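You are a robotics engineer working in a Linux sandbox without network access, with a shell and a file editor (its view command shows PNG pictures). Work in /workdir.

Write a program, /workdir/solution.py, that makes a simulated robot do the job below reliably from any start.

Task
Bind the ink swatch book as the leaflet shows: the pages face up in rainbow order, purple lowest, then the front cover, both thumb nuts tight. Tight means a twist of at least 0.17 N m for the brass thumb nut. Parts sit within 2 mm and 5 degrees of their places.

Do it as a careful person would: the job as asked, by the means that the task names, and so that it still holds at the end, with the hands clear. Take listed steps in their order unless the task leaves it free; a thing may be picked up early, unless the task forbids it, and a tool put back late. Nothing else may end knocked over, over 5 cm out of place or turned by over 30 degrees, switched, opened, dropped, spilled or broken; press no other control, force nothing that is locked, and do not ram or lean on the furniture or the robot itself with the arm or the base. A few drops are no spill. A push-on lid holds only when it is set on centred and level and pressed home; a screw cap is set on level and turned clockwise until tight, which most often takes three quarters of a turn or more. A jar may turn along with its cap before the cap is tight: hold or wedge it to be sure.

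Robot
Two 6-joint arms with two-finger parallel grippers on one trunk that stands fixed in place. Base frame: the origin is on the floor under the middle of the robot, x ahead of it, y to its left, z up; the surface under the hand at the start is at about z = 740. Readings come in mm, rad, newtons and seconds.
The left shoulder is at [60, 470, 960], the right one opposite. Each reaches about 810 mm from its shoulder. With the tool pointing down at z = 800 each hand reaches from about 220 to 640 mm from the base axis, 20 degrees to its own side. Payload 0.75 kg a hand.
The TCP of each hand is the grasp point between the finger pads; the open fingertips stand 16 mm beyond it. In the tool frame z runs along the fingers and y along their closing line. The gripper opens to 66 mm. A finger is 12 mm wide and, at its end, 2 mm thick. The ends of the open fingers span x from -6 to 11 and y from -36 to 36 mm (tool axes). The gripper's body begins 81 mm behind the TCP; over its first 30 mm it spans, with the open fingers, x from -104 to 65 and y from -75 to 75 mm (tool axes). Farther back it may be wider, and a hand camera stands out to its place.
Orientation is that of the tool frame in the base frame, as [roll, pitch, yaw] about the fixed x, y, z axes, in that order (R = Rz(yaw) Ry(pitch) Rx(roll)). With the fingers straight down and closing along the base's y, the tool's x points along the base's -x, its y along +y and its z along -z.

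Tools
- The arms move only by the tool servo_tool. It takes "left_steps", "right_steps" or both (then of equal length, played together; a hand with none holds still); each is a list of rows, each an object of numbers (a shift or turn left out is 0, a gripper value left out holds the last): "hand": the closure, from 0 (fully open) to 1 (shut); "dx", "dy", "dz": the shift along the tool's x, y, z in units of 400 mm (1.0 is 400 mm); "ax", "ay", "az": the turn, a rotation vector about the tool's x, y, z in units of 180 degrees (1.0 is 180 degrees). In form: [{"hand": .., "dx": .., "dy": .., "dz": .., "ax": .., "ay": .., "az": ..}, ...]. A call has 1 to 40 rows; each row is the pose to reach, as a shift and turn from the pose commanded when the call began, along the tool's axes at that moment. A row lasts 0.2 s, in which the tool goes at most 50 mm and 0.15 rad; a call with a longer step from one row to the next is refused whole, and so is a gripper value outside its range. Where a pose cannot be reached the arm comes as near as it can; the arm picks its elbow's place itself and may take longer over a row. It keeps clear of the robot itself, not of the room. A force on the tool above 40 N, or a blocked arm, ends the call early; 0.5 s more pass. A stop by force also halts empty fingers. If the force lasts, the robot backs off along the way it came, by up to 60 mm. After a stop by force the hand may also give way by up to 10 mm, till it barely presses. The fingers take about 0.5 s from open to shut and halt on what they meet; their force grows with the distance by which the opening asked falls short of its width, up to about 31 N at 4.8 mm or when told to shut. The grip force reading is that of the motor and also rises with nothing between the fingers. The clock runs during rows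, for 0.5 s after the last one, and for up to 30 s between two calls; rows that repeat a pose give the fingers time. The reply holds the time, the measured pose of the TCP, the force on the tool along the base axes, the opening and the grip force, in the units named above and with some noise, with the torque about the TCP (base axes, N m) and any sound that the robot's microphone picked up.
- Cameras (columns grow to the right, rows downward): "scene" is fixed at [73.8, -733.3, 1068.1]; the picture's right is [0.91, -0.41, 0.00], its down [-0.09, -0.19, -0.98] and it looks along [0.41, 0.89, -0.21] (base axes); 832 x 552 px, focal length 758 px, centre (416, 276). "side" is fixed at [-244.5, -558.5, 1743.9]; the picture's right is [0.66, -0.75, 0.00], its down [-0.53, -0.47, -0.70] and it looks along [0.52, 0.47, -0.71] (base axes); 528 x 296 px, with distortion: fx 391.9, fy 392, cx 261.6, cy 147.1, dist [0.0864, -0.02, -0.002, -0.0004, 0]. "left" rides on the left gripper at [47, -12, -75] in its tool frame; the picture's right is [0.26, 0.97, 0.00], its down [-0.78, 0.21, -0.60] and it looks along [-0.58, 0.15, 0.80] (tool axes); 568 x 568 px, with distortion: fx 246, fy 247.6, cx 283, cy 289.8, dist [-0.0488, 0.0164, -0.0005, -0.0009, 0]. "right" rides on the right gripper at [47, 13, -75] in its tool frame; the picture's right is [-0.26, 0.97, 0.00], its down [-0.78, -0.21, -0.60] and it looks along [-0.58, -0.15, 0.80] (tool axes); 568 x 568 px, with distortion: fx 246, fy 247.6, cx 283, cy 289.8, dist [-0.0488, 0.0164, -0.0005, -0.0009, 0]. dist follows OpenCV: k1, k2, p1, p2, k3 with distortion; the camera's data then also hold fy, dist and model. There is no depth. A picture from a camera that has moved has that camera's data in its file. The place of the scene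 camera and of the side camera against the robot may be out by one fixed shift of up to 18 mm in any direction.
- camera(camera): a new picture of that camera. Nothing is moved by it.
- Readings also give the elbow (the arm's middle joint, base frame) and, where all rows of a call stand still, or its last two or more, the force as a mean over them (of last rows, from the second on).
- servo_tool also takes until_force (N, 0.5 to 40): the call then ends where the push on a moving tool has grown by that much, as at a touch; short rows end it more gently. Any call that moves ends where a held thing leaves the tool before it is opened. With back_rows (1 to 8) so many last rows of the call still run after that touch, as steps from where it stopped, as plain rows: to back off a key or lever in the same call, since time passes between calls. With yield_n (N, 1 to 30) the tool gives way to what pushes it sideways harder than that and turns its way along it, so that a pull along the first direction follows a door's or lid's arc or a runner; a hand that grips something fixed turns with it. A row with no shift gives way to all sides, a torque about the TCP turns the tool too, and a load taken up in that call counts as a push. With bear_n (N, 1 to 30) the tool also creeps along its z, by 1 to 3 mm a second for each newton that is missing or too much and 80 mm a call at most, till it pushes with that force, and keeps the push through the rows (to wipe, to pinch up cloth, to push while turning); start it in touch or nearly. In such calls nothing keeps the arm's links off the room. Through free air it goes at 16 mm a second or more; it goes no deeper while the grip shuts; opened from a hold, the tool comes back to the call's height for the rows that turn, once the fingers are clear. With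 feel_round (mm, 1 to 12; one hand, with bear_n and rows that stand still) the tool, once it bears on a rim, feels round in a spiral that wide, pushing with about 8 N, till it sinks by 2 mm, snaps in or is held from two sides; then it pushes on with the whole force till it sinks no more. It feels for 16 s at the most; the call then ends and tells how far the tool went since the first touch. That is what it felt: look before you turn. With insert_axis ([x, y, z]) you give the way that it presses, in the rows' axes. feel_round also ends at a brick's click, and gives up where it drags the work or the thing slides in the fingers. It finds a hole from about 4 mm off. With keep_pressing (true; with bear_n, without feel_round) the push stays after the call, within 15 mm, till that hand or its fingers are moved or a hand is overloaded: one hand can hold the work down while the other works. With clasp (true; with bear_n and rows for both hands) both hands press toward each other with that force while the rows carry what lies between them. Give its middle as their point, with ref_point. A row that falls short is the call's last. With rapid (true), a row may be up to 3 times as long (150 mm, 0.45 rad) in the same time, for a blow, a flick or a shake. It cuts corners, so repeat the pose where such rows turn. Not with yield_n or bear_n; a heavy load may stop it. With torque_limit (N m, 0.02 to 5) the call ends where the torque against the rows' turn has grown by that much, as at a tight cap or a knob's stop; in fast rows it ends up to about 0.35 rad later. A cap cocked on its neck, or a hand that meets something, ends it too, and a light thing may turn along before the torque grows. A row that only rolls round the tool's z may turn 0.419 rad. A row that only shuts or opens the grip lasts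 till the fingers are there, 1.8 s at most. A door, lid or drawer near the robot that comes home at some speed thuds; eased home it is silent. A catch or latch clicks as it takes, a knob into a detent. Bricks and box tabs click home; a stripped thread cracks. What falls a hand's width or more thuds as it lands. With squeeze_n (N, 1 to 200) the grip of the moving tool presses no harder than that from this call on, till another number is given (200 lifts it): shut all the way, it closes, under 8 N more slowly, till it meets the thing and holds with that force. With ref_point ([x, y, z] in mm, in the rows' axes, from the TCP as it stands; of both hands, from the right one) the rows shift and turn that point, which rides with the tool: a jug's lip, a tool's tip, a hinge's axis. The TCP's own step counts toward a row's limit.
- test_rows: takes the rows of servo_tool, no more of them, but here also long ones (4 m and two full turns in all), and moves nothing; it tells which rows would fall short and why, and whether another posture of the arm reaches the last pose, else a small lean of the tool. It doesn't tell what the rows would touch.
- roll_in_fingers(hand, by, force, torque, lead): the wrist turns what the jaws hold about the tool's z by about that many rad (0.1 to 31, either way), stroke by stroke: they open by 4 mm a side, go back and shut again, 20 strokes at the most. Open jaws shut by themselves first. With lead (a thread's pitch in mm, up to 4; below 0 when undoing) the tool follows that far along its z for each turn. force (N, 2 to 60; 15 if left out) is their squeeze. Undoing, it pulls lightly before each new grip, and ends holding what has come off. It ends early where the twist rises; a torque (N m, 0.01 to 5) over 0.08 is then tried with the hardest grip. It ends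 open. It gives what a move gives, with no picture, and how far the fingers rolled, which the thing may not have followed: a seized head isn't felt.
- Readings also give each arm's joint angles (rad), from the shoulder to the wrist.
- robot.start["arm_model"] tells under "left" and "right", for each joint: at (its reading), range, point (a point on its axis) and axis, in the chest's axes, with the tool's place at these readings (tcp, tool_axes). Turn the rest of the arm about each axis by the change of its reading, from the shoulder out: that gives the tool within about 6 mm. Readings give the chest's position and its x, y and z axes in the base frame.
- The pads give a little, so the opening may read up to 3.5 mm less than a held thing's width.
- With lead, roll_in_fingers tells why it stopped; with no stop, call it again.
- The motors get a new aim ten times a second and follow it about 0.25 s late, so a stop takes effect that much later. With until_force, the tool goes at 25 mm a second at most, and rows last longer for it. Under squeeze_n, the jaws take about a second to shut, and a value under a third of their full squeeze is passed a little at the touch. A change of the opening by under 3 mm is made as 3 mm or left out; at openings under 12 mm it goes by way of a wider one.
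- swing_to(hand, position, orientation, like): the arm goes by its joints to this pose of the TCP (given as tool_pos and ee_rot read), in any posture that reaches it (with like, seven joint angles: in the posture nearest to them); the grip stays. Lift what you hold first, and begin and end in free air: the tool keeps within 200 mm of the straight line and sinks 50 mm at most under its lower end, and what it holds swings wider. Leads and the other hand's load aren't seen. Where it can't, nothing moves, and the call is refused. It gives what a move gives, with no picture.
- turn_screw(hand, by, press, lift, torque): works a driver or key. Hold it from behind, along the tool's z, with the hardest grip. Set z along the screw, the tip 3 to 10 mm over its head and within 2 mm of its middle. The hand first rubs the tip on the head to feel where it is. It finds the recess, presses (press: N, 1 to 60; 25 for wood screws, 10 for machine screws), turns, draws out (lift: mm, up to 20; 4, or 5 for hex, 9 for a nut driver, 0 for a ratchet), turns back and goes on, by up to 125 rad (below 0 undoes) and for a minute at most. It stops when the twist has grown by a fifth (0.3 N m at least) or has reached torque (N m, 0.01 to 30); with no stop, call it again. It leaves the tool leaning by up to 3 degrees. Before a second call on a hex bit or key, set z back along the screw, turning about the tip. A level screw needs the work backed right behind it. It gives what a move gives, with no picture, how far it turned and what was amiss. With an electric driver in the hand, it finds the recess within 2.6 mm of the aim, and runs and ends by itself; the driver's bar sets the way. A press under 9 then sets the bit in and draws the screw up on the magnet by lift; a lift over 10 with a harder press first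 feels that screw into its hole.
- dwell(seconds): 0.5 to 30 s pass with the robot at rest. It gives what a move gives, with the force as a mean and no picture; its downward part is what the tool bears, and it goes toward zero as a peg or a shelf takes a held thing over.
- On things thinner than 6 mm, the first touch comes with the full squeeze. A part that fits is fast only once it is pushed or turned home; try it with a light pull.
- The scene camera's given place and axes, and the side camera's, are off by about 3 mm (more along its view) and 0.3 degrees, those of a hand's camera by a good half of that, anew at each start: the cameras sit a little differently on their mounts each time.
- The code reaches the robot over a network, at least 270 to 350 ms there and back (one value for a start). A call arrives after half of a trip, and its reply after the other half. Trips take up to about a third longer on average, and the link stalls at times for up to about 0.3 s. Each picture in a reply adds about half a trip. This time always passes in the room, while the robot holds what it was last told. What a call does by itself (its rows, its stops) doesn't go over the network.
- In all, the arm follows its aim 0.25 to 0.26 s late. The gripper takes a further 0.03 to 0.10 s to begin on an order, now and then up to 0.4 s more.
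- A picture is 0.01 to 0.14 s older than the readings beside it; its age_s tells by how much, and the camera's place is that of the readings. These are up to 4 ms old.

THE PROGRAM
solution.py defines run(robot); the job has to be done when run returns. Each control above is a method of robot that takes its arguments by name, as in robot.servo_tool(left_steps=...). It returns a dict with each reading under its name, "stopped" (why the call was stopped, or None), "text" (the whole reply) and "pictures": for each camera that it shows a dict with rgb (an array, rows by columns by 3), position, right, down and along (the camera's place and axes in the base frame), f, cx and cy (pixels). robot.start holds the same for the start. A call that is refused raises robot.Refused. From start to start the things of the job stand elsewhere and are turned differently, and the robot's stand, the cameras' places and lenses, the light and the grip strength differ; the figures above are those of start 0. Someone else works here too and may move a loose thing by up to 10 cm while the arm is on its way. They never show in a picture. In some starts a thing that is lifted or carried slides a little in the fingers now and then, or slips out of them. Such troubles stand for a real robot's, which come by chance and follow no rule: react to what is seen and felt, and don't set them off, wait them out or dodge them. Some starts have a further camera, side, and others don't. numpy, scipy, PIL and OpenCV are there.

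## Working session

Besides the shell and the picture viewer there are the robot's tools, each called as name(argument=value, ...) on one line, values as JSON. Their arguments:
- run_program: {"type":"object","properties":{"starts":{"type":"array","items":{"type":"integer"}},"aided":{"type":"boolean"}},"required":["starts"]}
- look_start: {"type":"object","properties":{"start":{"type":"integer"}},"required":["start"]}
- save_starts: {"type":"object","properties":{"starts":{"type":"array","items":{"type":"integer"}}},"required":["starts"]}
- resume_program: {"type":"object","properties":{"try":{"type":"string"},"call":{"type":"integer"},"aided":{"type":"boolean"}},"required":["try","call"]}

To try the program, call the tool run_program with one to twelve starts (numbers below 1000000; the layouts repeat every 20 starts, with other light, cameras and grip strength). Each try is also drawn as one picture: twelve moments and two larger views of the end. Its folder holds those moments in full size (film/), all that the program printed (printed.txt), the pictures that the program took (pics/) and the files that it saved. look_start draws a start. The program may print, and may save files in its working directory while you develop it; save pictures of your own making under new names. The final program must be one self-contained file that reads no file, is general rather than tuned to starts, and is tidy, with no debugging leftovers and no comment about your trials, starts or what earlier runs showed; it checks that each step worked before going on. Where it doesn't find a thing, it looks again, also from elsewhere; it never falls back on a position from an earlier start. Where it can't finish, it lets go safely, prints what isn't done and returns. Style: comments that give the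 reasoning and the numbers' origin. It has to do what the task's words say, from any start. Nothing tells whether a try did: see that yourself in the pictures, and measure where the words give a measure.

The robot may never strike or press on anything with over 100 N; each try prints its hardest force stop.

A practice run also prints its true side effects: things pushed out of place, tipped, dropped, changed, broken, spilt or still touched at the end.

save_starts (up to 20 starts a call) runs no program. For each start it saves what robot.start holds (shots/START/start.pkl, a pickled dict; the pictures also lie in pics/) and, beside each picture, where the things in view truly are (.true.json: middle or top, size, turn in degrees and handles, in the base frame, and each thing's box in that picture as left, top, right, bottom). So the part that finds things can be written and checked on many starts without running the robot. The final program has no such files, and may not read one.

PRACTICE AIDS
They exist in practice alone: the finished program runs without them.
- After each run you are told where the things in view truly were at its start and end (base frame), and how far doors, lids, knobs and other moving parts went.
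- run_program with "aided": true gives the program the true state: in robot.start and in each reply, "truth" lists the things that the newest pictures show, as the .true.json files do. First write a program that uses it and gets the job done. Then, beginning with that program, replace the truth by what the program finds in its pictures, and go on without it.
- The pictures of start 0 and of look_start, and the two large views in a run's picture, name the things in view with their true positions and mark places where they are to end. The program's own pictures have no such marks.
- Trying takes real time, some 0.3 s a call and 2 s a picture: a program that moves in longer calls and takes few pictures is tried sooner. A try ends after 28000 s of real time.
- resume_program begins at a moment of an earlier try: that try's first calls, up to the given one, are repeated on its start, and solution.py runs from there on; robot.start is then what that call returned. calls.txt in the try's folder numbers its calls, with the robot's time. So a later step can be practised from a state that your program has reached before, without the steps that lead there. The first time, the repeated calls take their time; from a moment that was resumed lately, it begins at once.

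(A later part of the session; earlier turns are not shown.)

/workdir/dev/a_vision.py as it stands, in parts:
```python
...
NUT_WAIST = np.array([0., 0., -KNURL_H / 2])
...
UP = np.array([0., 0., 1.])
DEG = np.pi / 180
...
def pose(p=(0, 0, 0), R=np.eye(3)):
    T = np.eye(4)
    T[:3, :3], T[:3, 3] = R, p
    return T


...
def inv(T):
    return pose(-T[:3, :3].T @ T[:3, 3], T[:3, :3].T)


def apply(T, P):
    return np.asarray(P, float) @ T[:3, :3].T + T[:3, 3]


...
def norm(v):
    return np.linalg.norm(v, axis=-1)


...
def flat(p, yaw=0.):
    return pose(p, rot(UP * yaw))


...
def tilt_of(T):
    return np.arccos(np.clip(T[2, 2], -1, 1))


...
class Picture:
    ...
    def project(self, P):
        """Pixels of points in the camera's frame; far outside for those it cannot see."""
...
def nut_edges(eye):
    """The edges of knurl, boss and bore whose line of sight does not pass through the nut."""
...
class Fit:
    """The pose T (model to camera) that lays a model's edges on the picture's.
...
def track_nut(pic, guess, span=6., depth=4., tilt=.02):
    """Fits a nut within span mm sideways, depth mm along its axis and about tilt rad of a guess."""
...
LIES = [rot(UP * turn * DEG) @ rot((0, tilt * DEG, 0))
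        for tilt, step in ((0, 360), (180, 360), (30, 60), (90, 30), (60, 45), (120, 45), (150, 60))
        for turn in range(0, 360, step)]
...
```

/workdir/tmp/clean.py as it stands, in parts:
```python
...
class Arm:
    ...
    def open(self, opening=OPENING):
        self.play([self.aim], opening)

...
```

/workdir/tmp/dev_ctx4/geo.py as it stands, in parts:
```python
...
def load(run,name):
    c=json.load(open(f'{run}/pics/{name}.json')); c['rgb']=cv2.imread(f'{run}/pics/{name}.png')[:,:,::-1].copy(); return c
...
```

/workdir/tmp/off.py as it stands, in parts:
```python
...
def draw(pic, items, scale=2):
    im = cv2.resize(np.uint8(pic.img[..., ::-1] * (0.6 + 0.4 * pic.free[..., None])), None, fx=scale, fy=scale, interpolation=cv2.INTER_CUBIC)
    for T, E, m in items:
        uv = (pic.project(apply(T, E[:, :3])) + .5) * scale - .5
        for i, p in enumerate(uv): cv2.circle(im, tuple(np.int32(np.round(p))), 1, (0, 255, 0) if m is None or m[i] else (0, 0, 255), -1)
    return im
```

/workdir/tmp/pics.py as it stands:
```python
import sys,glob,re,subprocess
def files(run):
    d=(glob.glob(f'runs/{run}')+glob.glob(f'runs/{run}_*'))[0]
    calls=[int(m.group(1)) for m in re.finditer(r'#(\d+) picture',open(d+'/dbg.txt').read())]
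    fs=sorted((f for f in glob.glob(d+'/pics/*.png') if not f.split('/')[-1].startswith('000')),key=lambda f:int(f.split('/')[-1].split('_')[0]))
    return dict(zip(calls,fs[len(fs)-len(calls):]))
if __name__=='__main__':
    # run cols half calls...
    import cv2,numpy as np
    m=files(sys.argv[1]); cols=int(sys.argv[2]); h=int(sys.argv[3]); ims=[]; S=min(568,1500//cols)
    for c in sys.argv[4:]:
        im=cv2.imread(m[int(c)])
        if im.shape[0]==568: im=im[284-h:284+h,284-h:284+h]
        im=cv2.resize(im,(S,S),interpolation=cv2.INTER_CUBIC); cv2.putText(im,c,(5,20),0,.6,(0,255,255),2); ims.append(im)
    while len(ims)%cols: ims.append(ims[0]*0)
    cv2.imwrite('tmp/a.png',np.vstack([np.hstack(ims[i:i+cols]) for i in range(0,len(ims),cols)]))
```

```bash
cd /workdir && sed -n 1,420p dev/c_job.py
```

```text
# ------------------------------------------------------------------------------------- the grips
DOWN = pose(R=np.diag([1., -1., -1.]))
NUT_SEAT = np.array([2.8, 0., TIP[2] - KNURL_H / 2])  # the place of a nut's waist: amid the pads
NUT_OPENING = 44.
BODY = lattice((45, 65), range(-75, 76, 15), [-81])  # the corner of the gripper that a lean lowers


def page_grip(side, along, lean, slant):
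    """The tool's pose in a page's frame, pinching its long edges; the rest is narrower than the page.

    The grip's place along the page, its lean about the closing line and a slight slant across the
    page all bring the wrist nearer to the shoulder. The finger ends reach 1.5 mm under the page.
    """
    R = rot((0, slant, 0)) @ rot(UP * side * np.pi / 2) @ DOWN[:3, :3] @ rot((0, -lean, 0))
    depth = THICK + 1.5 + 16 * abs(slant) - TIP_HALF * np.sin(abs(lean))
    return pose((0, along, -depth), R) @ pose(-TIP)


# At a slant of 9 degrees the lower finger comes down to the board.
CHOICES = lattice((1, -1), range(-52, 53, 4), range(-12, 37, 3), (0, -5, 5, -9, 9)) * (1, 1, DEG, DEG)
GRIPS = np.array([page_grip(*choice) for choice in CHOICES])
AWKWARD = ((CHOICES[:, 1:] / (45, 28 * DEG, 7 * DEG)) ** 2).sum(1)
OUTLINE = box(-32, HALF_X, -HALF_Y, HALF_Y, ANY, 6)[:, :3]  # of a page with its tab
# A page may be laid on a rest askew and off its middle, as long as the rest bears its centre.
ON_REST = [(flat(rot(UP * turn) @ (0, shift, 0), turn), 0.8 + abs(turn) + abs(shift) / 40)
           for turn, shift in lattice(np.array([0, -20, 20]) * DEG, (0, -12, 12))]


def nut_grip(arm, top, turn=0., lean=0.):
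    """The tool's pose round a nut, leaning by at least lean, or as far as a well bent arm needs."""
    waist = top + NUT_WAIST
    T = flat(waist, arm.heading(waist) - turn) @ DOWN @ pose(R=rot((0, -lean, 0))) @ pose(-NUT_SEAT)
    return arm.leaned(T, waist, T[:3, 1], spare=11.)


def lean_of(T):
    return np.pi - tilt_of(T)


def footprint(T, width, opening):
    """Points under the fingers' ends on their way from an opening to a width, for any tool poses."""
    side = np.linspace(width / 2 + 2, opening / 2 + 4, 3)
    return apply_all(T, lattice((-8, 0, 8), np.r_[side, -side], [0]) + TIP)


# --------------------------------------------------------------------------------------- the job
CLEAR = 100.  # TCP over the board while travelling: posts 49, fingers and nut 22, the arm's sag 16
SQUEEZE, HARDEST = 12., 200.  # the first holds a page firmly; a harder pinch levers it out of level
TWIST = 0.33  # the 0.17 N m asked, 0.04 of friction in the reading, and four times its noise
SEARCH = [(0, 0), (-40, 130), (-40, -130), (-90, 0), (50, 0), (0, 250), (0, -250), (50, 130), (50, -130),
          (-130, 190), (-130, -190), (-160, 60), (-160, -60)]
RETRIES = [(0, 0), (1.3, 0), (-1.3, 0), (0, 1.3), (0, -1.3), (0, 0)]  # aims round the posts


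class Job:
    def __init__(self, robot):
        self.arms = [Arm(robot, side) for side in ('left', 'right')]
        self.map = Map(self.arms)
        self.rests = {}        # by name, the mark where each page was found: its rest
        self.stack = []        # names of the pages on the posts
        self.nuts = []         # where loose nuts were seen
        self.fastened = []     # the holes with a tight nut on them
        self.lost = {}         # by name, the spot under the hand when a part slipped out
        self.out = set(self.arms)  # arms that are not parked
        self.briefed = set()   # arms that have seen the book from close by
        self.load = None       # (arm, name, its pose in the tool, where it came from)
        for arm in self.arms:
            self.enter(arm, arm.first)

    # What is known
    def middle(self):
        if 'book' in self.map.index:
            return self.book()[:3, 3]
        places = ([self.map.marks[i][:3] for i in self.rests.values()]
                  or [arm.first.given[:3, 3] for arm in self.arms])
        return np.r_[(np.min(places, 0) + np.max(places, 0))[:2] / 2, self.map.board + BOOK_TOP]

    def book(self, height=0.):
        x, y, _, yaw = self.map.marks[self.map.index['book']]
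        return flat((x, y, self.map.board + BOOK_TOP + height), yaw)

    def top(self):
        """Name and pose of the stack's top page, if there is one."""
        return self.stack and (self.stack[-1], self.book(THICK * len(self.stack)))

    def pages(self):
        return {name: self.map.place(name) for name in ORDER if name in self.map.index}

    def ground(self, points, lifted):
        """How high the board, or what lies on it, comes at these points, once a part is lifted."""
        boxes = [(self.book(THICK * len(self.stack)), 31, 70)]
        boxes += [(pose(self.post(hole)), 8, 8) for hole in HOLES]
        boxes += [(raised(self.map.mark(i), -THICK), 10, 30) for i in self.rests.values()]
        boxes += [(pose(nut), NUT_R, NUT_R) for nut in self.nuts]
        for name, T in self.pages().items():
            if name != lifted:
                boxes += [(T, HALF_X, HALF_Y)] + [(T @ pose((-28, y, 0)), 4, 9) for y in [TAB[name]] if y]
        height = np.full(points.shape[:-1], self.map.board)
        for T, *half in boxes:
            over = (np.abs(apply(inv(T), points)[..., :2]) < np.add(half, 1.5)).all(-1)
            height[over] = np.maximum(height[over], T[2, 3])
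        return height

    def nearest_arm(self, point):
        return min(self.arms, key=lambda arm: norm(arm.shoulder() - point))

    # Looking
    def enter(self, arm, pic, expected=None, book=False):
        """Puts the parts at rest in a picture on the map, and returns their names."""
        camera = arm.camera()
        for hole in self.fastened:
            pic.mask_nut(inv(camera) @ pose(self.seat(hole)))
        fits = find_pages(pic, camera, self.map.board)
        fits.pop(self.load and self.load[1], None)
        if expected and expected[0] not in fits:
            fits[expected[0]] = track_page(pic, inv(camera) @ expected[1], expected[0])
        if book and self.stack:
            top = fits.get(self.stack[-1])
            fits['book'] = top and track_posts(pic, top, THICK * len(self.stack))
        elif book:
            fits['book'] = ('book' in self.map.index and track_book(pic, inv(camera) @ self.book())
                            or find_book(pic, camera, self.map.board, self.middle()[:2]))
        fits = {name: fit for name, fit in fits.items() if fit}
        if book == 'anew' and 'book' in fits:
            for name in fits:
                self.map.forget(name)
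        self.map.add(arm, fits)
        for name in fits:
            if name == 'book' or name in self.stack:
                self.map.fix_height(name, BOOK_TOP + THICK * ['book', *self.stack].index(name))
                continue
            rest = self.map.mark(self.rests.setdefault(name, self.map.index[name]))
            if norm(gap(rest, self.map.place(name)) * (1, 1, 1, 100, 100, 100)) < 25:
                self.rests[name] = self.map.index[name]  # the latest look is the best
                self.map.fix_height(name, PAGE_TOP)
        return set(fits)

    def view(self, arm, point, distance=120., turn=0.):
        T = flat(point, arm.heading(point) - turn) @ DOWN @ pose((0, 0, -distance))
        self.travel(arm, arm.leaned(T, point, spare=5.))
        return arm.picture()

    def search(self, what, spots, found):
        """Looks at the given spots and then all over the board, until found(arm, picture)."""
        for turn in (0., 0.9):
            for k in range(-len(spots), len(SEARCH)):
                spot = spots[k] if k < 0 else self.middle() + (*SEARCH[k], 0)
                arm = self.nearest_arm(spot)
                if found(arm, self.view(arm, spot, turn=turn * arm.sense)):
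                    return
        raise Trouble(f'{what} is nowhere to be seen')

    def study_book(self, arm):
        """Two close looks from different sides."""
        good = 0
        for turn in (0., 0.8, -0.8, 0.4):
            pic = self.view(arm, self.book()[:3, 3], 85., turn * arm.sense)
            good += 'book' in self.enter(arm, pic, self.top(), book=True)
            if good == 2:
                self.briefed.add(arm)
                return
        self.seek_book()
        raise Trouble('the book is not where it was')

    def seek_book(self):
        self.search('the book', [], lambda arm, pic: 'book' in self.enter(arm, pic, book=True))

    # Moving
    def travel(self, arm, T):
        """Goes to a pose by way of the clear height, once the other arm is out of the way."""
        for other in self.out - {arm}:
            self.park(other)
        self.out.add(arm)
        level = self.map.board + CLEAR

        def above(T):
            T = raised(T, max(level - T[2, 3], 0))
            return arm.joints(arm.leaned(T, T[:3, 3]))
        arm.move(arm.ascent(level - 25) + [above(arm.tool()), above(T)] + [arm.joints(T)] * 2)

    def park(self, arm):
        """In front of its own shoulder, well over anything on the table."""
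        spot = arm.shoulder() * (1, 0.85, 1) + (280, 0, 0)
        high = raised(arm.tool(), max(self.map.board + 170 - arm.tool()[2, 3], 0))
        arm.move(arm.ascent(self.map.board + 75) + [arm.joints(arm.leaned(high, high[:3, 3])),
                                                  arm.joints(flat(spot, arm.heading(spot)) @ DOWN)])
        self.out.discard(arm)

    def come_down(self, arm, T, opening, lifted, tolerance):
        """Approaches a pose next to the work, then sinks the last 5 mm, or as far as there is room."""
        floor = self.ground(footprint(T, arm.width, opening), lifted).max()
        T = raised(T, max(floor - lowest_tip(T, arm.width), 0))
        arm.approach(raised(T, 5), tolerance)
        arm.lower(arm.tool()[2, 3] - T[2, 3])

    # Handling any part
    def grasp(self, arm, name, part, T, width, squeeze):
        """Shuts the fingers at T on a part lying at the pose part, and lifts it."""
        self.come_down(arm, T, width, name, 1.)
        arm.shut(squeeze)
        self.map.forget(name)
        if abs(arm.width - width) > 3.5:
            raise Trouble(f'the grip on the {name} part reads {arm.width} mm')
        self.load = (arm, name, inv(T) @ part, part)
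        arm.move(arm.ascent(T[2, 3] + 45))
        self.check_load()

    def check_load(self):
        """Measures how the part sits in the fingers now; returns its pose in the base frame."""
        arm, name, held, source = self.load
        pic = arm.picture()
        if arm.width < 15:
            raise Trouble(f'the {name} part has slipped out')
        fit = track_held(pic, arm.mount(), held, name)
        if not fit:
            raise Trouble(f'the {name} part cannot be made out in the fingers')
        held = arm.mount() @ fit.T
        self.load = (arm, name, held, source)
        if name == 'nut':
            pic.mask_nut(fit.T)
        self.enter(arm, pic, name == 'nut' and self.top())
        return arm.tool() @ held

    def carrying(self, part):
        """The tool pose that puts the held part at this pose, tipped a little if reach needs it."""
        arm, _, held, _ = self.load
        return arm.leaned(part @ inv(held), part[:3, 3])

    def slide_on(self, height, holes, place):
        """Lowers the held part until the post tips are 4 mm up its holes.

        place() is the pose over the post tips; it is asked anew because each look refines the map.
        A hole catches its post from about 2 mm off. After a miss the aim is shifted by turns.
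        """
        arm = self.load[0]
        self.travel(arm, self.carrying(raised(place(), height + 35)))
        for aside in RETRIES:
            aim = pose((*aside, height))
            arm.approach(self.carrying(raised(aim @ place(), 13)))
            self.check_load()
            arm.approach(self.carrying(raised(aim @ place(), 2.5)), 0.55, apply(self.load[2], holes))
            tips = place()[2, 3]
            arm.lower(apply(arm.tool() @ self.load[2], holes)[:, 2].max() - tips + 7)
            if apply(self.check_load(), holes)[:, 2].max() < tips - 3.5:
                return
        raise Trouble(f'the {self.load[1]} part does not go on')

    def put_down(self, part):
        """Lays the held part at a pose, or lets it go just above where it would not get there level."""
        arm = self.load[0]
        T = self.carrying(raised(part, 1))
        self.travel(arm, raised(T, 45))
        arm.approach(raised(T, 20))
        self.come_down(arm, T, OPENING, None, 2.)
        self.release()

    def release(self, opening=OPENING):
        arm, self.load = self.load[0], None
        arm.open(opening)

    def recover(self):
        """After a failed step: a part still in the fingers goes back where it came from."""
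        if self.load:
            arm, name, held, source = self.load
            arm.rest(2.)  # empty fingers have shut by then
            if arm.width < 15:
                self.lost[name] = [(arm.tool() @ held)[:3, 3] * (1, 1, 0) + self.map.board * UP]
            else:
                try:
                    self.put_down(source)
                except Trouble as trouble:
                    print('Could not lay the part back:', trouble)
        self.load = None
        self.briefed.clear()
        for arm in self.out:
            arm.open()

    def persist(self, step, *args):
        """Repeats a step, which starts from whatever it sees, until it reports its goal reached."""
        for _ in range(8):
            try:
                if step(*args):
                    return
            except Trouble as trouble:
                print('Trying again:', trouble)
                self.recover()
        raise Trouble('it failed again and again')

    # The pages
    def grip_costs(self, name, page):
        """By arm and grip, how awkward it is to take a page from a pose or lay it there."""
        T = page @ GRIPS
        blocked = self.ground(footprint(T, 2 * HALF_X, OPENING), name).max(1) - (page[2, 3] - THICK)
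        # Where the finger ends cannot pass under the page, they have to stand square on the ground.
        cost = 3 * np.clip(blocked - 1.5, 0, 3) + (blocked > -4) * 10 * (CHOICES[:, 2] ** 2 + abs(CHOICES[:, 3]))
        body = apply_all(T, BODY)
        cost[(body[..., 2] - self.ground(body, name)).min(1) < 8] = np.inf
        if TAB[name] is not None:
            cost[np.abs(CHOICES[:, 1] - TAB[name]) < 20] = np.inf
        return np.array([cost + arm.effort(T) for arm in self.arms])

    def plan(self, name, page):
        """Arm, grip and, if the posts are too far for a handy grip, a rest to hand the page over on."""
        take = AWKWARD + self.grip_costs(name, page)
        thread = 2 * np.array([arm.effort(self.book(POST_H + THICK) @ GRIPS) for arm in self.arms])
        cost, stop = take + thread, None
        for (offset, toll), rest in product(ON_REST, map(self.map.mark, self.rests.values())):
            there = rest @ offset
            free = self.ground(apply(there, OUTLINE), name).max() < there[2, 3] - 1.5
            if free and take.min() / 2 + toll < cost.min():  # a mere hand-over needs less care: half
                lay = self.grip_costs(name, there)
                via = (take + lay) / 2 + toll + (AWKWARD + lay + thread).min()
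                if via.min() < cost.min():
                    cost, stop = via, there
        if cost.min() == np.inf:
            raise Trouble(f'the {name} page is out of reach')
        a, g = np.unravel_index(cost.argmin(), cost.shape)
        return self.arms[a], GRIPS[g], stop

    def bind(self, name):
        """Brings a page one stage nearer to the stack; True once it is seen lying there."""
        seat = (name, self.book(THICK * (len(self.stack) + 1)))
        if name not in self.map.index:
            spots = self.lost.pop(name, []) + [T[:3, 3] for n, T in self.map.latest.items() if n == name]
            self.search(f'the {name} page', spots, lambda arm, pic: name in self.enter(arm, pic))
        page = self.map.place(name)
        # The holes have 0.6 mm of play; a page that is 2.5 mm off is not on the posts.
        if norm(apply(page, HOLES) - apply(seat[1], HOLES)).max() < 2.5:
            self.stack.append(name)
            self.map.fix_height(name, BOOK_TOP + THICK * len(self.stack))
            return True
        arm, grip, stop = self.plan(name, page)
        if stop is None and arm not in self.briefed:
            self.study_book(arm)
            page = self.map.place(name)
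        self.travel(arm, arm.leaned(raised(page @ grip, 45), page[:3, 3]))
        arm.approach(arm.leaned(raised(page @ grip, 22), page[:3, 3]))
        if name not in self.enter(arm, arm.picture(), (name, page)):
            self.map.forget(name)
            return False
        page, planned = self.map.place(name), page
        if norm(apply(page, HOLES) - apply(planned, HOLES)).max() > 12:
            return False
        self.grasp(arm, name, page, arm.leaned(page @ grip, page[:3, 3]), 2 * HALF_X, SQUEEZE)
        if stop is not None:
            self.put_down(stop)
            seat = (name, stop)
        else:
            self.slide_on(THICK, HOLES - UP * THICK, lambda: self.book(POST_H))
            # The finger ends would land on the stack before the page does: it drops the last bit.
            room = min(lowest_tip(arm.tool(), arm.width), (arm.tool() @ self.load[2])[2, 3] - THICK)
            arm.lower(room - (seat[1][2, 3] - THICK) - 1.2)
            self.release()
        arm.move(arm.ascent(arm.tool()[2, 3] + 45))
        self.enter(arm, arm.picture(), seat)
        return False

    # The nuts
    def post(self, hole, height=POST_H):
        return apply(self.book(height), hole)

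    def seat(self, hole):
        """Where a nut's top is when it is screwed home; it starts 6.5 mm higher."""
        return self.post(hole, THICK * len(ORDER) + NUT_H)

    def nut_on(self, arm, pic, hole):
        """Where the top of the nut on this post is seen, or None."""
        fit = track_nut(pic, inv(arm.camera()) @ pose(self.seat(hole) + 3.5 * UP), 3., 4.)
        return fit and (arm.camera() @ fit.T)[:3, 3]

    def spot_nuts(self, arm, pic):
        self.enter(arm, pic)
        found = [(arm.camera() @ fit.T)[:3, 3] for fit in find_nuts(pic, arm.camera(), self.map.board)]
        # The leaflet, with its drawings of nuts, stands just behind the board's far edge.
        self.nuts = [nut for nut in found if nut[2] < self.map.board + NUT_H + 8
                     and nut[0] < self.book()[0, 3] + 140]
        return self.nuts

    def fetch_nut(self, arm, hole):
        tip = self.post(hole)
        self.search('a loose nut', self.lost.pop('nut', []) + self.nuts[:1], self.spot_nuts)
        nut = min(self.nuts, key=lambda nut: norm(nut - tip))
        self.nuts = [other for other in self.nuts if other is not nut]
        lean = lean_of(nut_grip(arm, tip + NUT_H * UP))
        turn = min(np.array([0, 1, -1, 2, -2, 3, -3]) * 0.45, key=lambda turn: self.ground(
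            footprint(nut_grip(arm, nut, turn, lean), 2 * NUT_R, NUT_OPENING), None).max())
        self.travel(arm, raised(nut_grip(arm, nut, turn, lean), 50))
        arm.open(NUT_OPENING)
        arm.approach(raised(nut_grip(arm, nut, turn, lean), 24))
        pic = arm.picture()
        self.enter(arm, pic)
        fit = track_nut(pic, inv(arm.camera()) @ pose(nut))
        if not fit:
            self.nuts = [nut]
            raise Trouble('the nut is no longer where it was')
        nut = (arm.camera() @ fit.T)[:3, 3]
        self.grasp(arm, 'nut', flat(nut, arm.heading(nut) - turn), nut_grip(arm, nut, turn, lean),
                   2 * NUT_R, HARDEST)
        self.slide_on(NUT_H, [-UP * NUT_H], lambda: flat(self.post(hole), arm.heading(tip)))
        self.release(NUT_OPENING)

    def stroke(self, arm, top):
        """The tool poses of one clockwise stroke round a post, slow enough to stop in time.

        Where the tool has to lean to get there, it swings round the post's axis for as far as
        the lean has to grow by 3.5 degrees at most, which the pads give way to.
        """
        lean = lean_of(nut_grip(arm, top))
        half = min(np.arccos(lean / (lean + 3.5 * DEG)), 52 * DEG)
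        return [nut_grip(arm, top, turn) for turn in np.arange(-half, half, 0.05)]

    def tighten(self, arm, path):
        """Turns on in small steps, reading the twist at rest after each; True once it is enough."""
        twists = [0.]
        for q in path:
            arm.move([q] * 3)
            twists.append(arm.moment[2])
            if np.mean(twists[-2:]) > TWIST:
```

```bash
cd /workdir && sed -n 420,900p dev/c_job.py
```

```text
            if np.mean(twists[-2:]) > TWIST:
                return True
        return False

    def screw(self, arm, hole):
        """Turns the nut down, 1 mm a turn, in strokes; True once it has taken the full twist."""
        axis = first = self.seat(hole) + 2 * UP  # the fingers keep 6 mm clear of the cover
        arm.open(NUT_OPENING)
        home, turned = False, 0.
        while turned < 10 * 2 * np.pi:  # 6.5 turns are due
            poses = self.stroke(arm, axis)
            path = np.array([arm.joints(T) for T in poses])
            arm.approach(poses[0], 1., onward=path[6] - path[0])
            turned += 0.05 * len(path)
            top = self.nut_on(arm, arm.picture(), hole)
            if top is None:
                raise Trouble('the nut is not to be seen on its post')
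            # Each stroke drags the loose board by about 0.1 mm: aim up to 1 mm against that drift.
            drift = (top - first) * (1, 1, 0)
            axis = first + drift * (1 - min(1.3, 1 / norm(drift)))
            if norm((apply(arm.tool(), NUT_SEAT) - top)[:2]) > 2:
                continue
            arm.shut(HARDEST if home else SQUEEZE)
            if abs(arm.width - 2 * NUT_R) > 3.5:
                raise Trouble('the fingers have missed the nut')
            path = path[1:] + arm.aim - path[0]
            tight = home and self.tighten(arm, path)
            stopped = home or arm.play(path, torque_limit=0.15)
            arm.open(NUT_OPENING)
            if tight:
                return True
            home = stopped and top[2] < self.seat(hole)[2] + 1.5
        return False

    def fasten(self, hole):
        """Sets a nut on a post unless one is there, and screws it home; True once it is tight."""
        arm = self.nearest_arm(self.post(hole))
        self.travel(arm, raised(nut_grip(arm, self.post(hole)), 60))
        arm.approach(raised(nut_grip(arm, self.post(hole)), 42))
        pic = arm.picture()
        if self.nut_on(arm, pic, hole) is None:
            # The board is loose and creeps while a nut is turned: older looks no longer count.
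            if 'book' not in self.enter(arm, pic, self.top(), book='anew'):
                self.study_book(arm)
            self.fetch_nut(arm, hole)
            return False
        tight = self.screw(arm, hole)
        arm.move(arm.ascent(self.seat(hole)[2] + 40))
        top = self.nut_on(arm, arm.picture(), hole)
        if tight and top is not None and top[2] < self.seat(hole)[2] + 1.5:
            self.fastened.append(hole)
            return True
        return False


def run(robot):
    job = Job(robot)
    left = [f'the {name} page' for name in ORDER[:-1]] + ['the cover', 'one nut', 'the other nut']
    try:
        job.seek_book()
        for step, what in [(job.bind, name) for name in ORDER] + [(job.fasten, hole) for hole in HOLES]:
            job.persist(step, what)
            print('Done:', left.pop(0))
    except (Trouble, robot.Refused) as trouble:
        print(f'Giving up on {left[0]}: {trouble}. Not done:', ', '.join(left))
        job.recover()
    for arm in job.arms:
        job.park(arm)
```

```bash
cd /workdir && cat dev/z_debug.py dev/x5.py && cat tmp/t16.py && cat tmp/o16.txt | head -80
```

```text
# ---- development logging (not part of the final program)
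import pickle, time, traceback, sys
np.set_printoptions(precision=2, suppress=True, linewidth=200)
LOG = []; _f = open('dbg.txt', 'w'); _t = [0.]; _job = []
def dbg(*a): print(f'[{_t[0]:6.1f}]', *a, file=_f, flush=True)
def six(T): return f'{T[:3,3]} yaw {np.degrees(yaw_of(T)):.1f} tilt {np.degrees(rotvec(T @ pose(R=rot(-UP*yaw_of(T)))))[:2]}'
class Spy:
    def __init__(s, robot): s.r = robot; s.start = robot.start; s.Refused = robot.Refused; s.n = 0
    def __getattr__(s, name):
        def call(**k):
            s.n += 1
            try: r = getattr(s.r, name)(**k)
            except Exception as e: dbg('REFUSED', name, e); raise
            _t[0] = r.get('time_s', _t[0]); LOG.append((s.n, name, k, {a: b for a, b in r.items() if a != 'pictures'}))
            extra = [l for l in r['text'].split('\n') if l and not l.startswith(('left', 'right', 'chest', 'time_s', 'picture'))]
            if name == 'camera': dbg(f'   #{s.n} picture', k['camera'])
            elif r.get('stopped') or extra: dbg(f'   #{s.n}', name, extra)
            return r
        return call
def wrap(cls, name, before=None, after=None):
    f = getattr(cls, name)
    def g(self, *a, **k):
        if before: before(self, *a, **k)
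        r = f(self, *a, **k)
        if after: after(self, r, *a, **k)
        return r
    setattr(cls, name, g)
def F(arm): r = LOG[-1][3]; return f"#{LOG[-1][0]} F {r.get(arm.side+'_ft_force')} M {r.get(arm.side+'_moment')} w {arm.width} g {r.get(arm.side+'_grip_force')}"
_n = [0]
wrap(Arm, 'approach', lambda s, *a, **k: _n.__setitem__(0, len(LOG)),
     lambda s, r, T, *a, **k: dbg('  approach', s.side, T[:3,3], 'x', len(LOG)-_n[0], 'miss', gap(s.tool(), T)*[1,1,1,57,57,57], 'lag', s.lag*1e3, F(s)))
wrap(Arm, 'lower', lambda s, *a, **k: setattr(s, '_T', s.tool()), lambda s, r, d, **k: dbg(f'  lower {d:.1f} went', gap(s.tool(), s._T)*[1,1,1,57,57,57], F(s)))
wrap(Arm, 'shut', lambda s, *a, **k: setattr(s, '_T', s.tool()), lambda s, r, *a: dbg('  shut went', gap(s.tool(), s._T)*[1,1,1,57,57,57], F(s)))
wrap(Arm, 'open', lambda s, *a, **k: setattr(s, '_T', s.tool()), lambda s, r, *a: dbg('  open went', gap(s.tool(), s._T)*[1,1,1,57,57,57], F(s)))
wrap(Arm, 'play', None, lambda s, r, *a, **k: ('torque_limit' in k or sys._getframe(3).f_code.co_name == 'tighten') and dbg('  stroke', r and r[:20], s.tool()[:3,3], 'q-aim', (s.q-s.aim)*1e3, F(s)))
def _added(s, r, arm, fits):
    dbg('    saw', ' '.join(f"{n}({f.share:.2f},{gap(s.latest[n], s.mark(s.index[n]))[:3].round(1)})" for n, f in fits.items()), '| marks', len(s.marks))
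wrap(Map, 'add', None, _added)
wrap(Job, 'check_load', lambda s: setattr(s, '_H', s.load[2]), lambda s, r: dbg('  held', six(r), 'slip', gap(inv(s._H) @ s.load[2], np.eye(4))*[1,1,1,57,57,57]))
wrap(Job, 'bind', lambda s, n: dbg('BIND', n, n in s.map.index and six(s.map.place(n)), 'book', six(s.book())))
wrap(Job, 'fasten', lambda s, h: dbg('FASTEN', h, s.post(h)))
wrap(Job, 'nut_on', None, lambda s, r, arm, pic, hole: dbg('  nut_on', r is not None and (r - s.seat(hole), 'in tool', apply(inv(arm.tool()), r + NUT_WAIST) - NUT_SEAT)))
wrap(Job, 'spot_nuts', None, lambda s, r, *a: dbg('  nuts', r))
wrap(Job, 'recover', lambda s: dbg('RECOVER', traceback.format_exc().strip().split('\n')[-1]))
wrap(Job, 'plan', None, lambda s, r, *a: dbg('  plan', r[0].side, CHOICES[np.abs(GRIPS-r[1]).sum((1,2)).argmin()]*[1,1,57.3,57.3], 'relay', r[2] is not None and six(r[2])))
wrap(Job, '__init__', None, lambda s, r, *a: _job.append(s))
from types import SimpleNamespace as NS
def checkpoint(j):
    ix = j.arms.index
    st = dict(arms=[{k: v for k, v in a.__dict__.items() if k not in ('robot', 'first')} for a in j.arms],
              map={**{k: v for k, v in j.map.__dict__.items() if k != 'arms'},
                   'sightings': [(ix(a), q, {n: (i, NS(T=f.T, cov=f.cov)) for n, (i, f) in e.items()}) for a, q, e in j.map.sightings]},
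              job={k: ({ix(a) for a in v} if k in ('out', 'briefed') else v) for k, v in j.__dict__.items() if k not in ('arms', 'map', 'load')})
    n = LOG[-1][0] if LOG else 0
    pickle.dump(st, open(f'state{n}.pkl', 'wb')); dbg('CHECKPOINT', n)
def restore(robot, run, n):
    st = pickle.load(open(f'/workdir/runs/{run}/state{n}.pkl', 'rb')); j = Job.__new__(Job); j.arms = []; robot.n = n
    for d in st['arms']:
        a = Arm.__new__(Arm); a.__dict__.update(d, robot=robot); j.arms.append(a)
    j.map = Map.__new__(Map); j.map.__dict__.update(st['map'], arms=j.arms)
    j.map.sightings = [(j.arms[a], q, e) for a, q, e in j.map.sightings]
    j.__dict__.update({k: ({j.arms[a] for a in v} if k in ('out', 'briefed') else v) for k, v in st['job'].items()}, load=None)
    _job.append(j); return j
wrap(Job, 'bind', lambda s, n: n in s.map.index and checkpoint(s))
wrap(Job, 'fasten', lambda s, h: checkpoint(s))
_run = run
def run(robot):
    t0 = time.time()
    try: _run(Spy(robot))
    except Exception: dbg(traceback.format_exc()); raise
    finally:
        j = _job[0]
        for a in j.arms: dbg(a.side, np.degrees(a.error[:6]), a.error[6:9], np.degrees(a.error[9:]))
        dbg('rests', {n: j.map.marks[i][:3].round(1).tolist() for n, i in j.rests.items()})
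        dbg('real', time.time()-t0, 'calls', len(LOG))
        pickle.dump(LOG, open('log.pkl', 'wb'))
        for a in j.arms: a.robot = None; a.first = None
# experiment: every part is dropped once on its way; no screwing
import random
_travel = Job.travel; _done = set(); _drop = [None]
_get = Spy.__getattr__
def _get2(s, name):
    f = _get(s, name)
    def call(**k):
        if name == 'servo_tool' and _drop[0] is not None:
            rows = k.get('left_steps') or k.get('right_steps')
            for r in rows[_drop[0]:]: r['hand'] = 0.
            _drop[0] = None
        return f(**k)
    return call
Spy.__getattr__ = _get2
def travel(self, arm, T):
    if self.load and (self.load[1], len(self.fastened)) not in _done:
        _done.add((self.load[1], len(self.fastened)))
        _move = arm.move
        def move(path):
            del arm.move
            rows = [q for a, b in zip([arm.aim, *path], path) for q in arm.rows_to(a, b)]
            k = random.randint(min(4, len(rows) - 3), len(rows) - 3)
            dbg('DROP', self.load[1], k, len(rows)); _drop[0] = k
            arm.play(rows[:k + 3]); arm.play([arm.aim], 0.)
            raise Trouble('dropped on purpose')
        arm.move = move
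    _travel(self, arm, T)
Job.travel = travel
def truth(robot, job, tag):
    for cam in ('scene',):
        for t in robot.camera(camera=cam).get('truth', []):
            n = t.get('name', '')
            if tag in n: dbg('TRUTH', {k: v for k, v in t.items() if k not in ('box', 'size')})
_recover = Job.recover
def recover(self):
    n = self.load and self.load[1]; _recover(self)
    if n: truth(self.arms[0].robot, self, n)
Job.recover = recover
def screw(self, arm, hole):
    self.fastened.append(hole); raise StopIteration
Job.screw = screw
def _run(robot):
    random.seed(int(sum(robot.start['left_tool_pos']) * 10))
    job = Job(robot); job.seek_book()
    for step, what in [(job.bind, name) for name in ORDER] + [(job.fasten, hole) for hole in HOLES]:
        try:
            try: job.persist(step, what)
            except StopIteration: pass
            print('Done', what)
        except Trouble as t:
            print('FAILED', what, t); job.recover()
    for arm in job.arms: job.park(arm)
exec(open('/workdir/tmp/off.py').read())
import time
for run,c,d,C,book in pickle.load(open('tmp/nutcases.pkl','rb')):
    p=Picture.__new__(Picture); p.__dict__.update(d); t0=time.time()
    fs=find_nuts(p,C,book); out=[]
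    for f in fs:
        T=C@f.T; w=apply(T,NUT_WAIST)-book
        out.append(f'{w.round(0)} t{np.degrees(tilt_of(T)):.0f} {f.share:.2f}/{f.seen}')
    print(run[4:],c,f'{time.time()-t0:.0f}s',' | '.join(out),flush=True)
start6 512 7s [-90. -39.  -8.] t1 0.95/64 | [-92.  41. -13.] t9 0.87/45
start6 535 5s [-67.  36. -11.] t179 0.96/74 | [-85. -41.  -8.] t1 1.00/64
start6 583 5s [-84. -38. -12.] t18 0.91/55 | [-67.  36. -10.] t178 0.86/76
start6 621 3s [-83. -39. -10.] t18 0.89/53
start0 515 8s [-17. 102.  -7.] t4 0.95/55 | [-88. -41.  -7.] t2 0.97/64
start0 538 10s [-87. -42.  -8.] t1 0.97/65
start0 560 2s [-87. -36.  -6.] t3 0.90/61
start0 597 5s [ 3. 82. -4.] t32 0.89/65
start0 600 2s [16. 38. 34.] t2 0.96/50 | [ 3. 85.  1.] t36 0.87/62
start0 604 3s [17. 46. 32.] t2 0.89/47 | [ 9. 31. 44.] t2 0.98/45
start0 608 3s [15. 40. 35.] t1 0.98/51 | [ 4. 82. -7.] t31 0.86/65
start0 611 5s [ 4. 81. -3.] t31 0.98/62
start0 614 4s 
start0 618 1s 
start0 622 5s [15. 41. 38.] t1 0.93/56
start0 626 1s 
start0 630 3s [14. 40. 37.] t1 0.97/69
start0 634 2s 
start0 638 6s 
start0 642 4s [15. 41. 36.] t1 0.93/68
start0 646 9s 
start0 649 7s 
start0 653 4s 
start0 657 4s 
start0 660 5s [ 3. 81. -4.] t31 0.82/66
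start0 663 5s 
start0 667 0s 
start0 671 3s [ 3. 83. -2.] t31 0.97/65
start0 675 1s 
start0 679 2s 
start0 683 0s 
start0 687 5s [ 18.  84. -18.] t32 0.89/65 | [11. 40. 38.] t2 0.88/67 | [ 3. 82. -5.] t30 0.95/65
start3 1167 9s [14. 40. 37.] t1 0.97/65 | [-86. -42. -12.] t16 0.82/55
start3 1190 7s [ -8. -45.  23.] t13 0.93/55
start3 1193 5s [ -9. -44.  24.] t1 0.91/54 | [14. 39. 38.] t1 0.92/63
start3 1196 2s [13. 41. 38.] t0 1.00/48
start3 1199 0s [ -9. -45.  24.] t2 0.97/63
start3 1202 3s [ -8. -45.  23.] t2 0.94/65
start3 1205 5s [14. 40. 38.] t3 0.91/54 | [ -9. -44.  25.] t0 0.95/61
start3 1208 0s 
start3 1212 3s 
start3 1216 3s [15. 41. 38.] t1 0.91/64 | [ -8. -63.  -4.] t29 0.81/36
start3 1219 5s 
start3 1222 1s [10. 43. 40.] t1 0.90/60
start3 1226 6s [-12. -49.  28.] t3 0.82/67 | [16. 41. 35.] t1 0.99/69
start3 1230 3s [ 4. 43. 45.] t4 0.94/35
start3 1233 2s [12. 39. 38.] t0 0.97/67
start3 1236 6s [15. 43. 31.] t4 0.91/32 | [ -8. -44.  24.] t13 0.91/55 | [-23.  23. -19.] t86 0.89/70
start3 1239 6s [14. 39. 37.] t0 0.97/64 | [ -8. -45.  23.] t9 0.96/52
start3 1242 1s [13. 40. 38.] t0 0.95/57
start3 1245 9s [ -4. -24.  -3.] t94 0.85/48 | [-19.  27. -15.] t112 0.80/71
start3 1248 7s [21. 42. 30.] t4 0.81/64 | [ -9. -44.  24.] t1 0.96/45 | [-13. -39. -23.] t120 0.88/42
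start3 1251 4s [ -9. -44.  24.] t4 0.90/51 | [15. 39. 38.] t1 0.94/63
start3 1254 0s 
start3 1258 6s 
start3 1262 1s [15. 40. 38.] t0 0.95/39
start3 1265 7s [15. 38. 38.] t0 0.95/65 | [ -8. -45.  25.] t1 0.95/63
start3 1268 2s 
start3 1272 4s 
start3 1276 3s [10. 39. 40.] t4 0.82/67
start3 1279 6s [11. 38. 38.] t2 0.93/55
start3 1287 3s [ -9. -44.  25.] t1 0.91/54 | [14. 40. 38.] t1 0.90/63
start3 1290 2s [13. 41. 38.] t1 1.00/43
start3 1293 1s [ -9. -44.  25.] t2 0.98/63
start3 1296 3s [ -8. -44.  23.] t2 0.94/65
start3 1299 7s [15. 40. 37.] t3 0.94/52 | [ -9. -44.  25.] t1 0.95/62
start19 520 8s [14. 41. 31.] t1 0.89/61 | [-83. -40.  -5.] t90 0.96/69 | [  88. -138.   -5.] t48 0.84/56
start19 523 3s [21. 35. 21.] t5 0.92/39 | [ 8. 46. 38.] t2 0.91/35
start19 527 5s [-84. -38.  -7.] t90 0.88/69 | [-84. -42.  -2.] t91 0.86/69
start19 531 9s [15. 41. 30.] t2 0.82/40
start19 534 2s [15. 41. 29.] t10 0.96/51
start19 537 3s 
start19 541 2s 
start19 545 1s [14. 42. 31.] t1 0.91/64
start19 559 0s 
start19 562 7s [-83. -40.  -5.] t90 0.91/69 | [14. 41. 31.] t1 0.92/62
start19 565 8s [12. 43. 33.] t178 0.85/33
start19 569 9s [-84. -39.  -7.] t90 0.86/71
start19 573 7s [15. 41. 29.] t1 0.85/41 | [-82. -42.  -6.] t89 0.87/69
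start19 576 3s [15. 41. 30.] t8 0.94/50
```

View /workdir/start0/pics/000_scene.png

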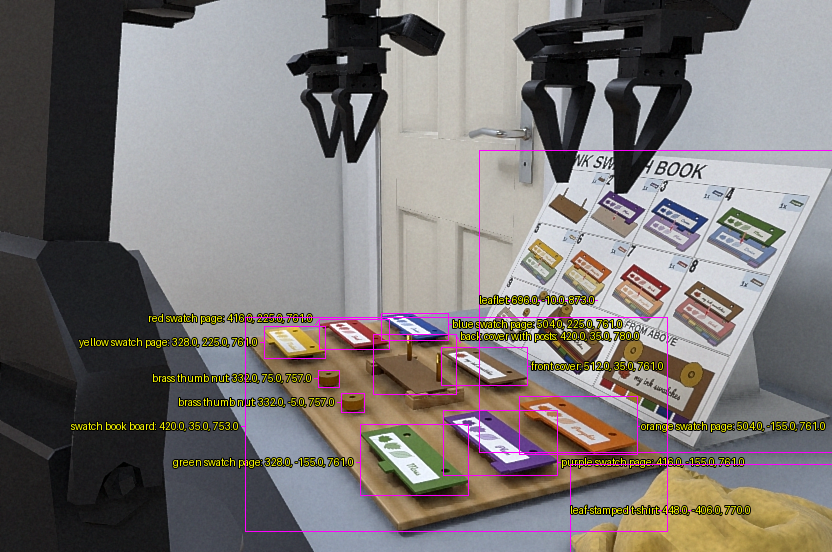

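```bash
cd /workdir && cat tmp/off.py && cat > tmp/t17.py <<'EOF'
exec(open('/workdir/tmp/off.py').read())
import time
cases={(r[4:],c):(d,C,book) for r,c,d,C,book in pickle.load(open('tmp/nutcases.pkl','rb'))}
T=[('start6',512,(-90,-39,-6)),('start6',512,(-90,41,-6)),('start6',535,(-67,36,-10)),('start6',535,(-85,-41,-6)),('start6',583,(-85,-41,-6)),('start6',583,(-67,36,-10)),('start6',621,(-85,-41,-6)),
('start0',597,(3,82,-4)),('start0',611,(3,82,-4)),('start3',1190,(-9,-44,25)),('start3',1167,(-86,-42,-6)),('start3',1236,(-23,23,-19)),('start19',520,(-83,-40,-4)),('start19',520,(88,-138,-5)),('start19',569,(-83,-40,-4))]
for r,c,w in T:
    d,C,book=cases[r,c]; p=Picture.__new__(Picture); p.__dict__.update(d); out=[]
    for k,R in enumerate(LIES):
        tl=.02 if k<2 else .1
        f=track_nut(p, inv(C)@pose(book+w,R)@pose(-NUT_WAIST),3.,4.,tl)
        f=f and track_nut(p,f.T,.75,1.,tl)
        if f: out.append((k,f.share,f.seen,np.degrees(tilt_of(C@f.T)),apply(C@f.T,NUT_WAIST)-book))
    s=[o for o in out if o[0]<2]+sorted([o for o in out if o[0]>=2],key=lambda o:-o[1])[:3]
    print(r,c,w,f'd{norm(C[:3,3]-book-w):.0f}',' | '.join(f'k{o[0]} {o[1]:.2f}/{o[2]} t{o[3]:.0f} z{o[4][2]:.0f}' for o in s),flush=True)
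EOF
python3 tmp/t17.py
```

```text
"""offline helpers: load pictures and state of a run"""
import sys, json, pickle, glob, cv2, numpy as np
sys.path.insert(0, '/workdir/tmp')
exec(open('/workdir/dev/a_vision.py').read() + open('/workdir/dev/b_arm.py').read() + open('/workdir/dev/c_job.py').read())
from pics import files
np.set_printoptions(precision=2, suppress=True, linewidth=200)
def shot(f):
    d = json.load(open(f[:-4] + '.json')); d['rgb'] = cv2.imread(f)[..., ::-1]; return d
def arm_of(run, n, side=0):
    st = pickle.load(open(f'/workdir/runs/{run}/state{n}.pkl', 'rb')); a = Arm.__new__(Arm); a.__dict__.update(st['arms'][side]); return a, st
def at(run, call, arm):
    L = {n: r for n, _, _, r in pickle.load(open(f'/workdir/runs/{run}/log.pkl', 'rb'))}
    arm.take(L[call - 1]); pic = Picture(shot(files(run)[call])); pic.mask_fingers(arm.mount(), arm.width); return pic
def draw(pic, items, scale=2):
    im = cv2.resize(np.uint8(pic.img[..., ::-1] * (0.6 + 0.4 * pic.free[..., None])), None, fx=scale, fy=scale, interpolation=cv2.INTER_CUBIC)
    for T, E, m in items:
        uv = (pic.project(apply(T, E[:, :3])) + .5) * scale - .5
        for i, p in enumerate(uv): cv2.circle(im, tuple(np.int32(np.round(p))), 1, (0, 255, 0) if m is None or m[i] else (0, 0, 255), -1)
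    return im
start6 512 (-90, -39, -6) d228 k0 0.95/64 t0 z-7 | k7 0.95/64 t0 z-7 | k21 0.75/63 t48 z-5
start6 512 (-90, 41, -6) d216 k0 0.92/51 t0 z-8 | k7 0.90/42 t16 z-8 | k2 0.82/45 t26 z-6
start6 535 (-67, 36, -10) d190 k0 0.80/61 t0 z-11 | k1 0.96/73 t179 z-11
start6 535 (-85, -41, -6) d219 k0 1.00/65 t1 z-7 | k1 0.71/76 t179 z-7
start6 583 (-85, -41, -6) d206 k0 0.85/62 t0 z-7 | k6 0.90/52 t17 z-9 | k5 0.88/56 t17 z-7
start6 583 (-67, 36, -10) d240 k0 0.77/64 t1 z-10 | k1 0.84/76 t179 z-10 | k6 0.80/49 t32 z-2 | k37 0.74/66 t144 z-1
start6 621 (-85, -41, -6) d206 k0 0.76/62 t0 z-6 | k6 0.87/54 t17 z-9 | k7 0.79/61 t8 z-7
start0 597 (3, 82, -4) d217 k4 0.91/65 t32 z-4
start0 611 (3, 82, -4) d207 k4 0.98/61 t32 z-3
start3 1190 (-9, -44, 25) d143 k0 0.88/58 t0 z25 | k3 0.98/55 t13 z23 | k5 0.96/54 t15 z24 | k4 0.78/59 t30 z27
start3 1167 (-86, -42, -6) d197 k0 0.85/61 t0 z-5 | k5 0.89/54 t17 z-5 | k4 0.87/54 t16 z-6 | k6 0.76/63 t11 z-2
start3 1236 (-23, 23, -19) d218 k8 0.72/40 t87 z-20
start19 520 (-83, -40, -4) d218 k16 0.96/69 t90 z-5
start19 520 (88, -138, -5) d302 
start19 569 (-83, -40, -4) d234 k16 0.85/71 t90 z-4
```

```bash
cd /workdir && cat > tmp/t18.py <<'EOF'
exec(open('/workdir/tmp/off.py').read())
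cases={(r[4:],c):(d,C,book) for r,c,d,C,book in pickle.load(open('tmp/nutcases.pkl','rb'))}
T=[('start6',583,(-85,-41,-6),(0,6)),('start6',621,(-85,-41,-6),(0,6)),('start3',1190,(-9,-44,25),(0,3)),('start3',1167,(-86,-42,-6),(0,5)),('start6',535,(-67,36,-10),(0,1))]
rows=[]
for r,c,w,ks in T:
    d,C,book=cases[r,c]; p=Picture.__new__(Picture); p.__dict__.update(d); ims=[]
    uv=p.project(apply(inv(C),book+w)); S=6; h=26
    x0,y0=int(uv[0]-h),int(uv[1]-h)
    ims.append(draw(p,[],S)[y0*S:(y0+2*h)*S,x0*S:(x0+2*h)*S])
    for k in ks:
        tl=.02 if k<2 else .1
        f=track_nut(p, inv(C)@pose(book+w,LIES[k])@pose(-NUT_WAIST),3.,4.,tl)
        f=track_nut(p,f.T,.75,1.,tl)
        f=max((Fit(p, T, nut_edges(inv(T)[:3, 3]), (2, 2), (5., 5., 1, tl, tl, .2)) for T in (f.T, f.T @ flat(UP * 0, 15 * DEG))), key=lambda f: f.share)
        E=nut_edges(inv(f.T)[:3,3])
        ims.append(draw(p,[(f.T,E,f.matched if len(E)==len(f.matched) else None)],S)[y0*S:(y0+2*h)*S,x0*S:(x0+2*h)*S])
    rows.append(np.vstack(ims))
cv2.imwrite('tmp/a.png',np.hstack(rows))
EOF
python3 tmp/t18.py
```

```text
(no output)
```

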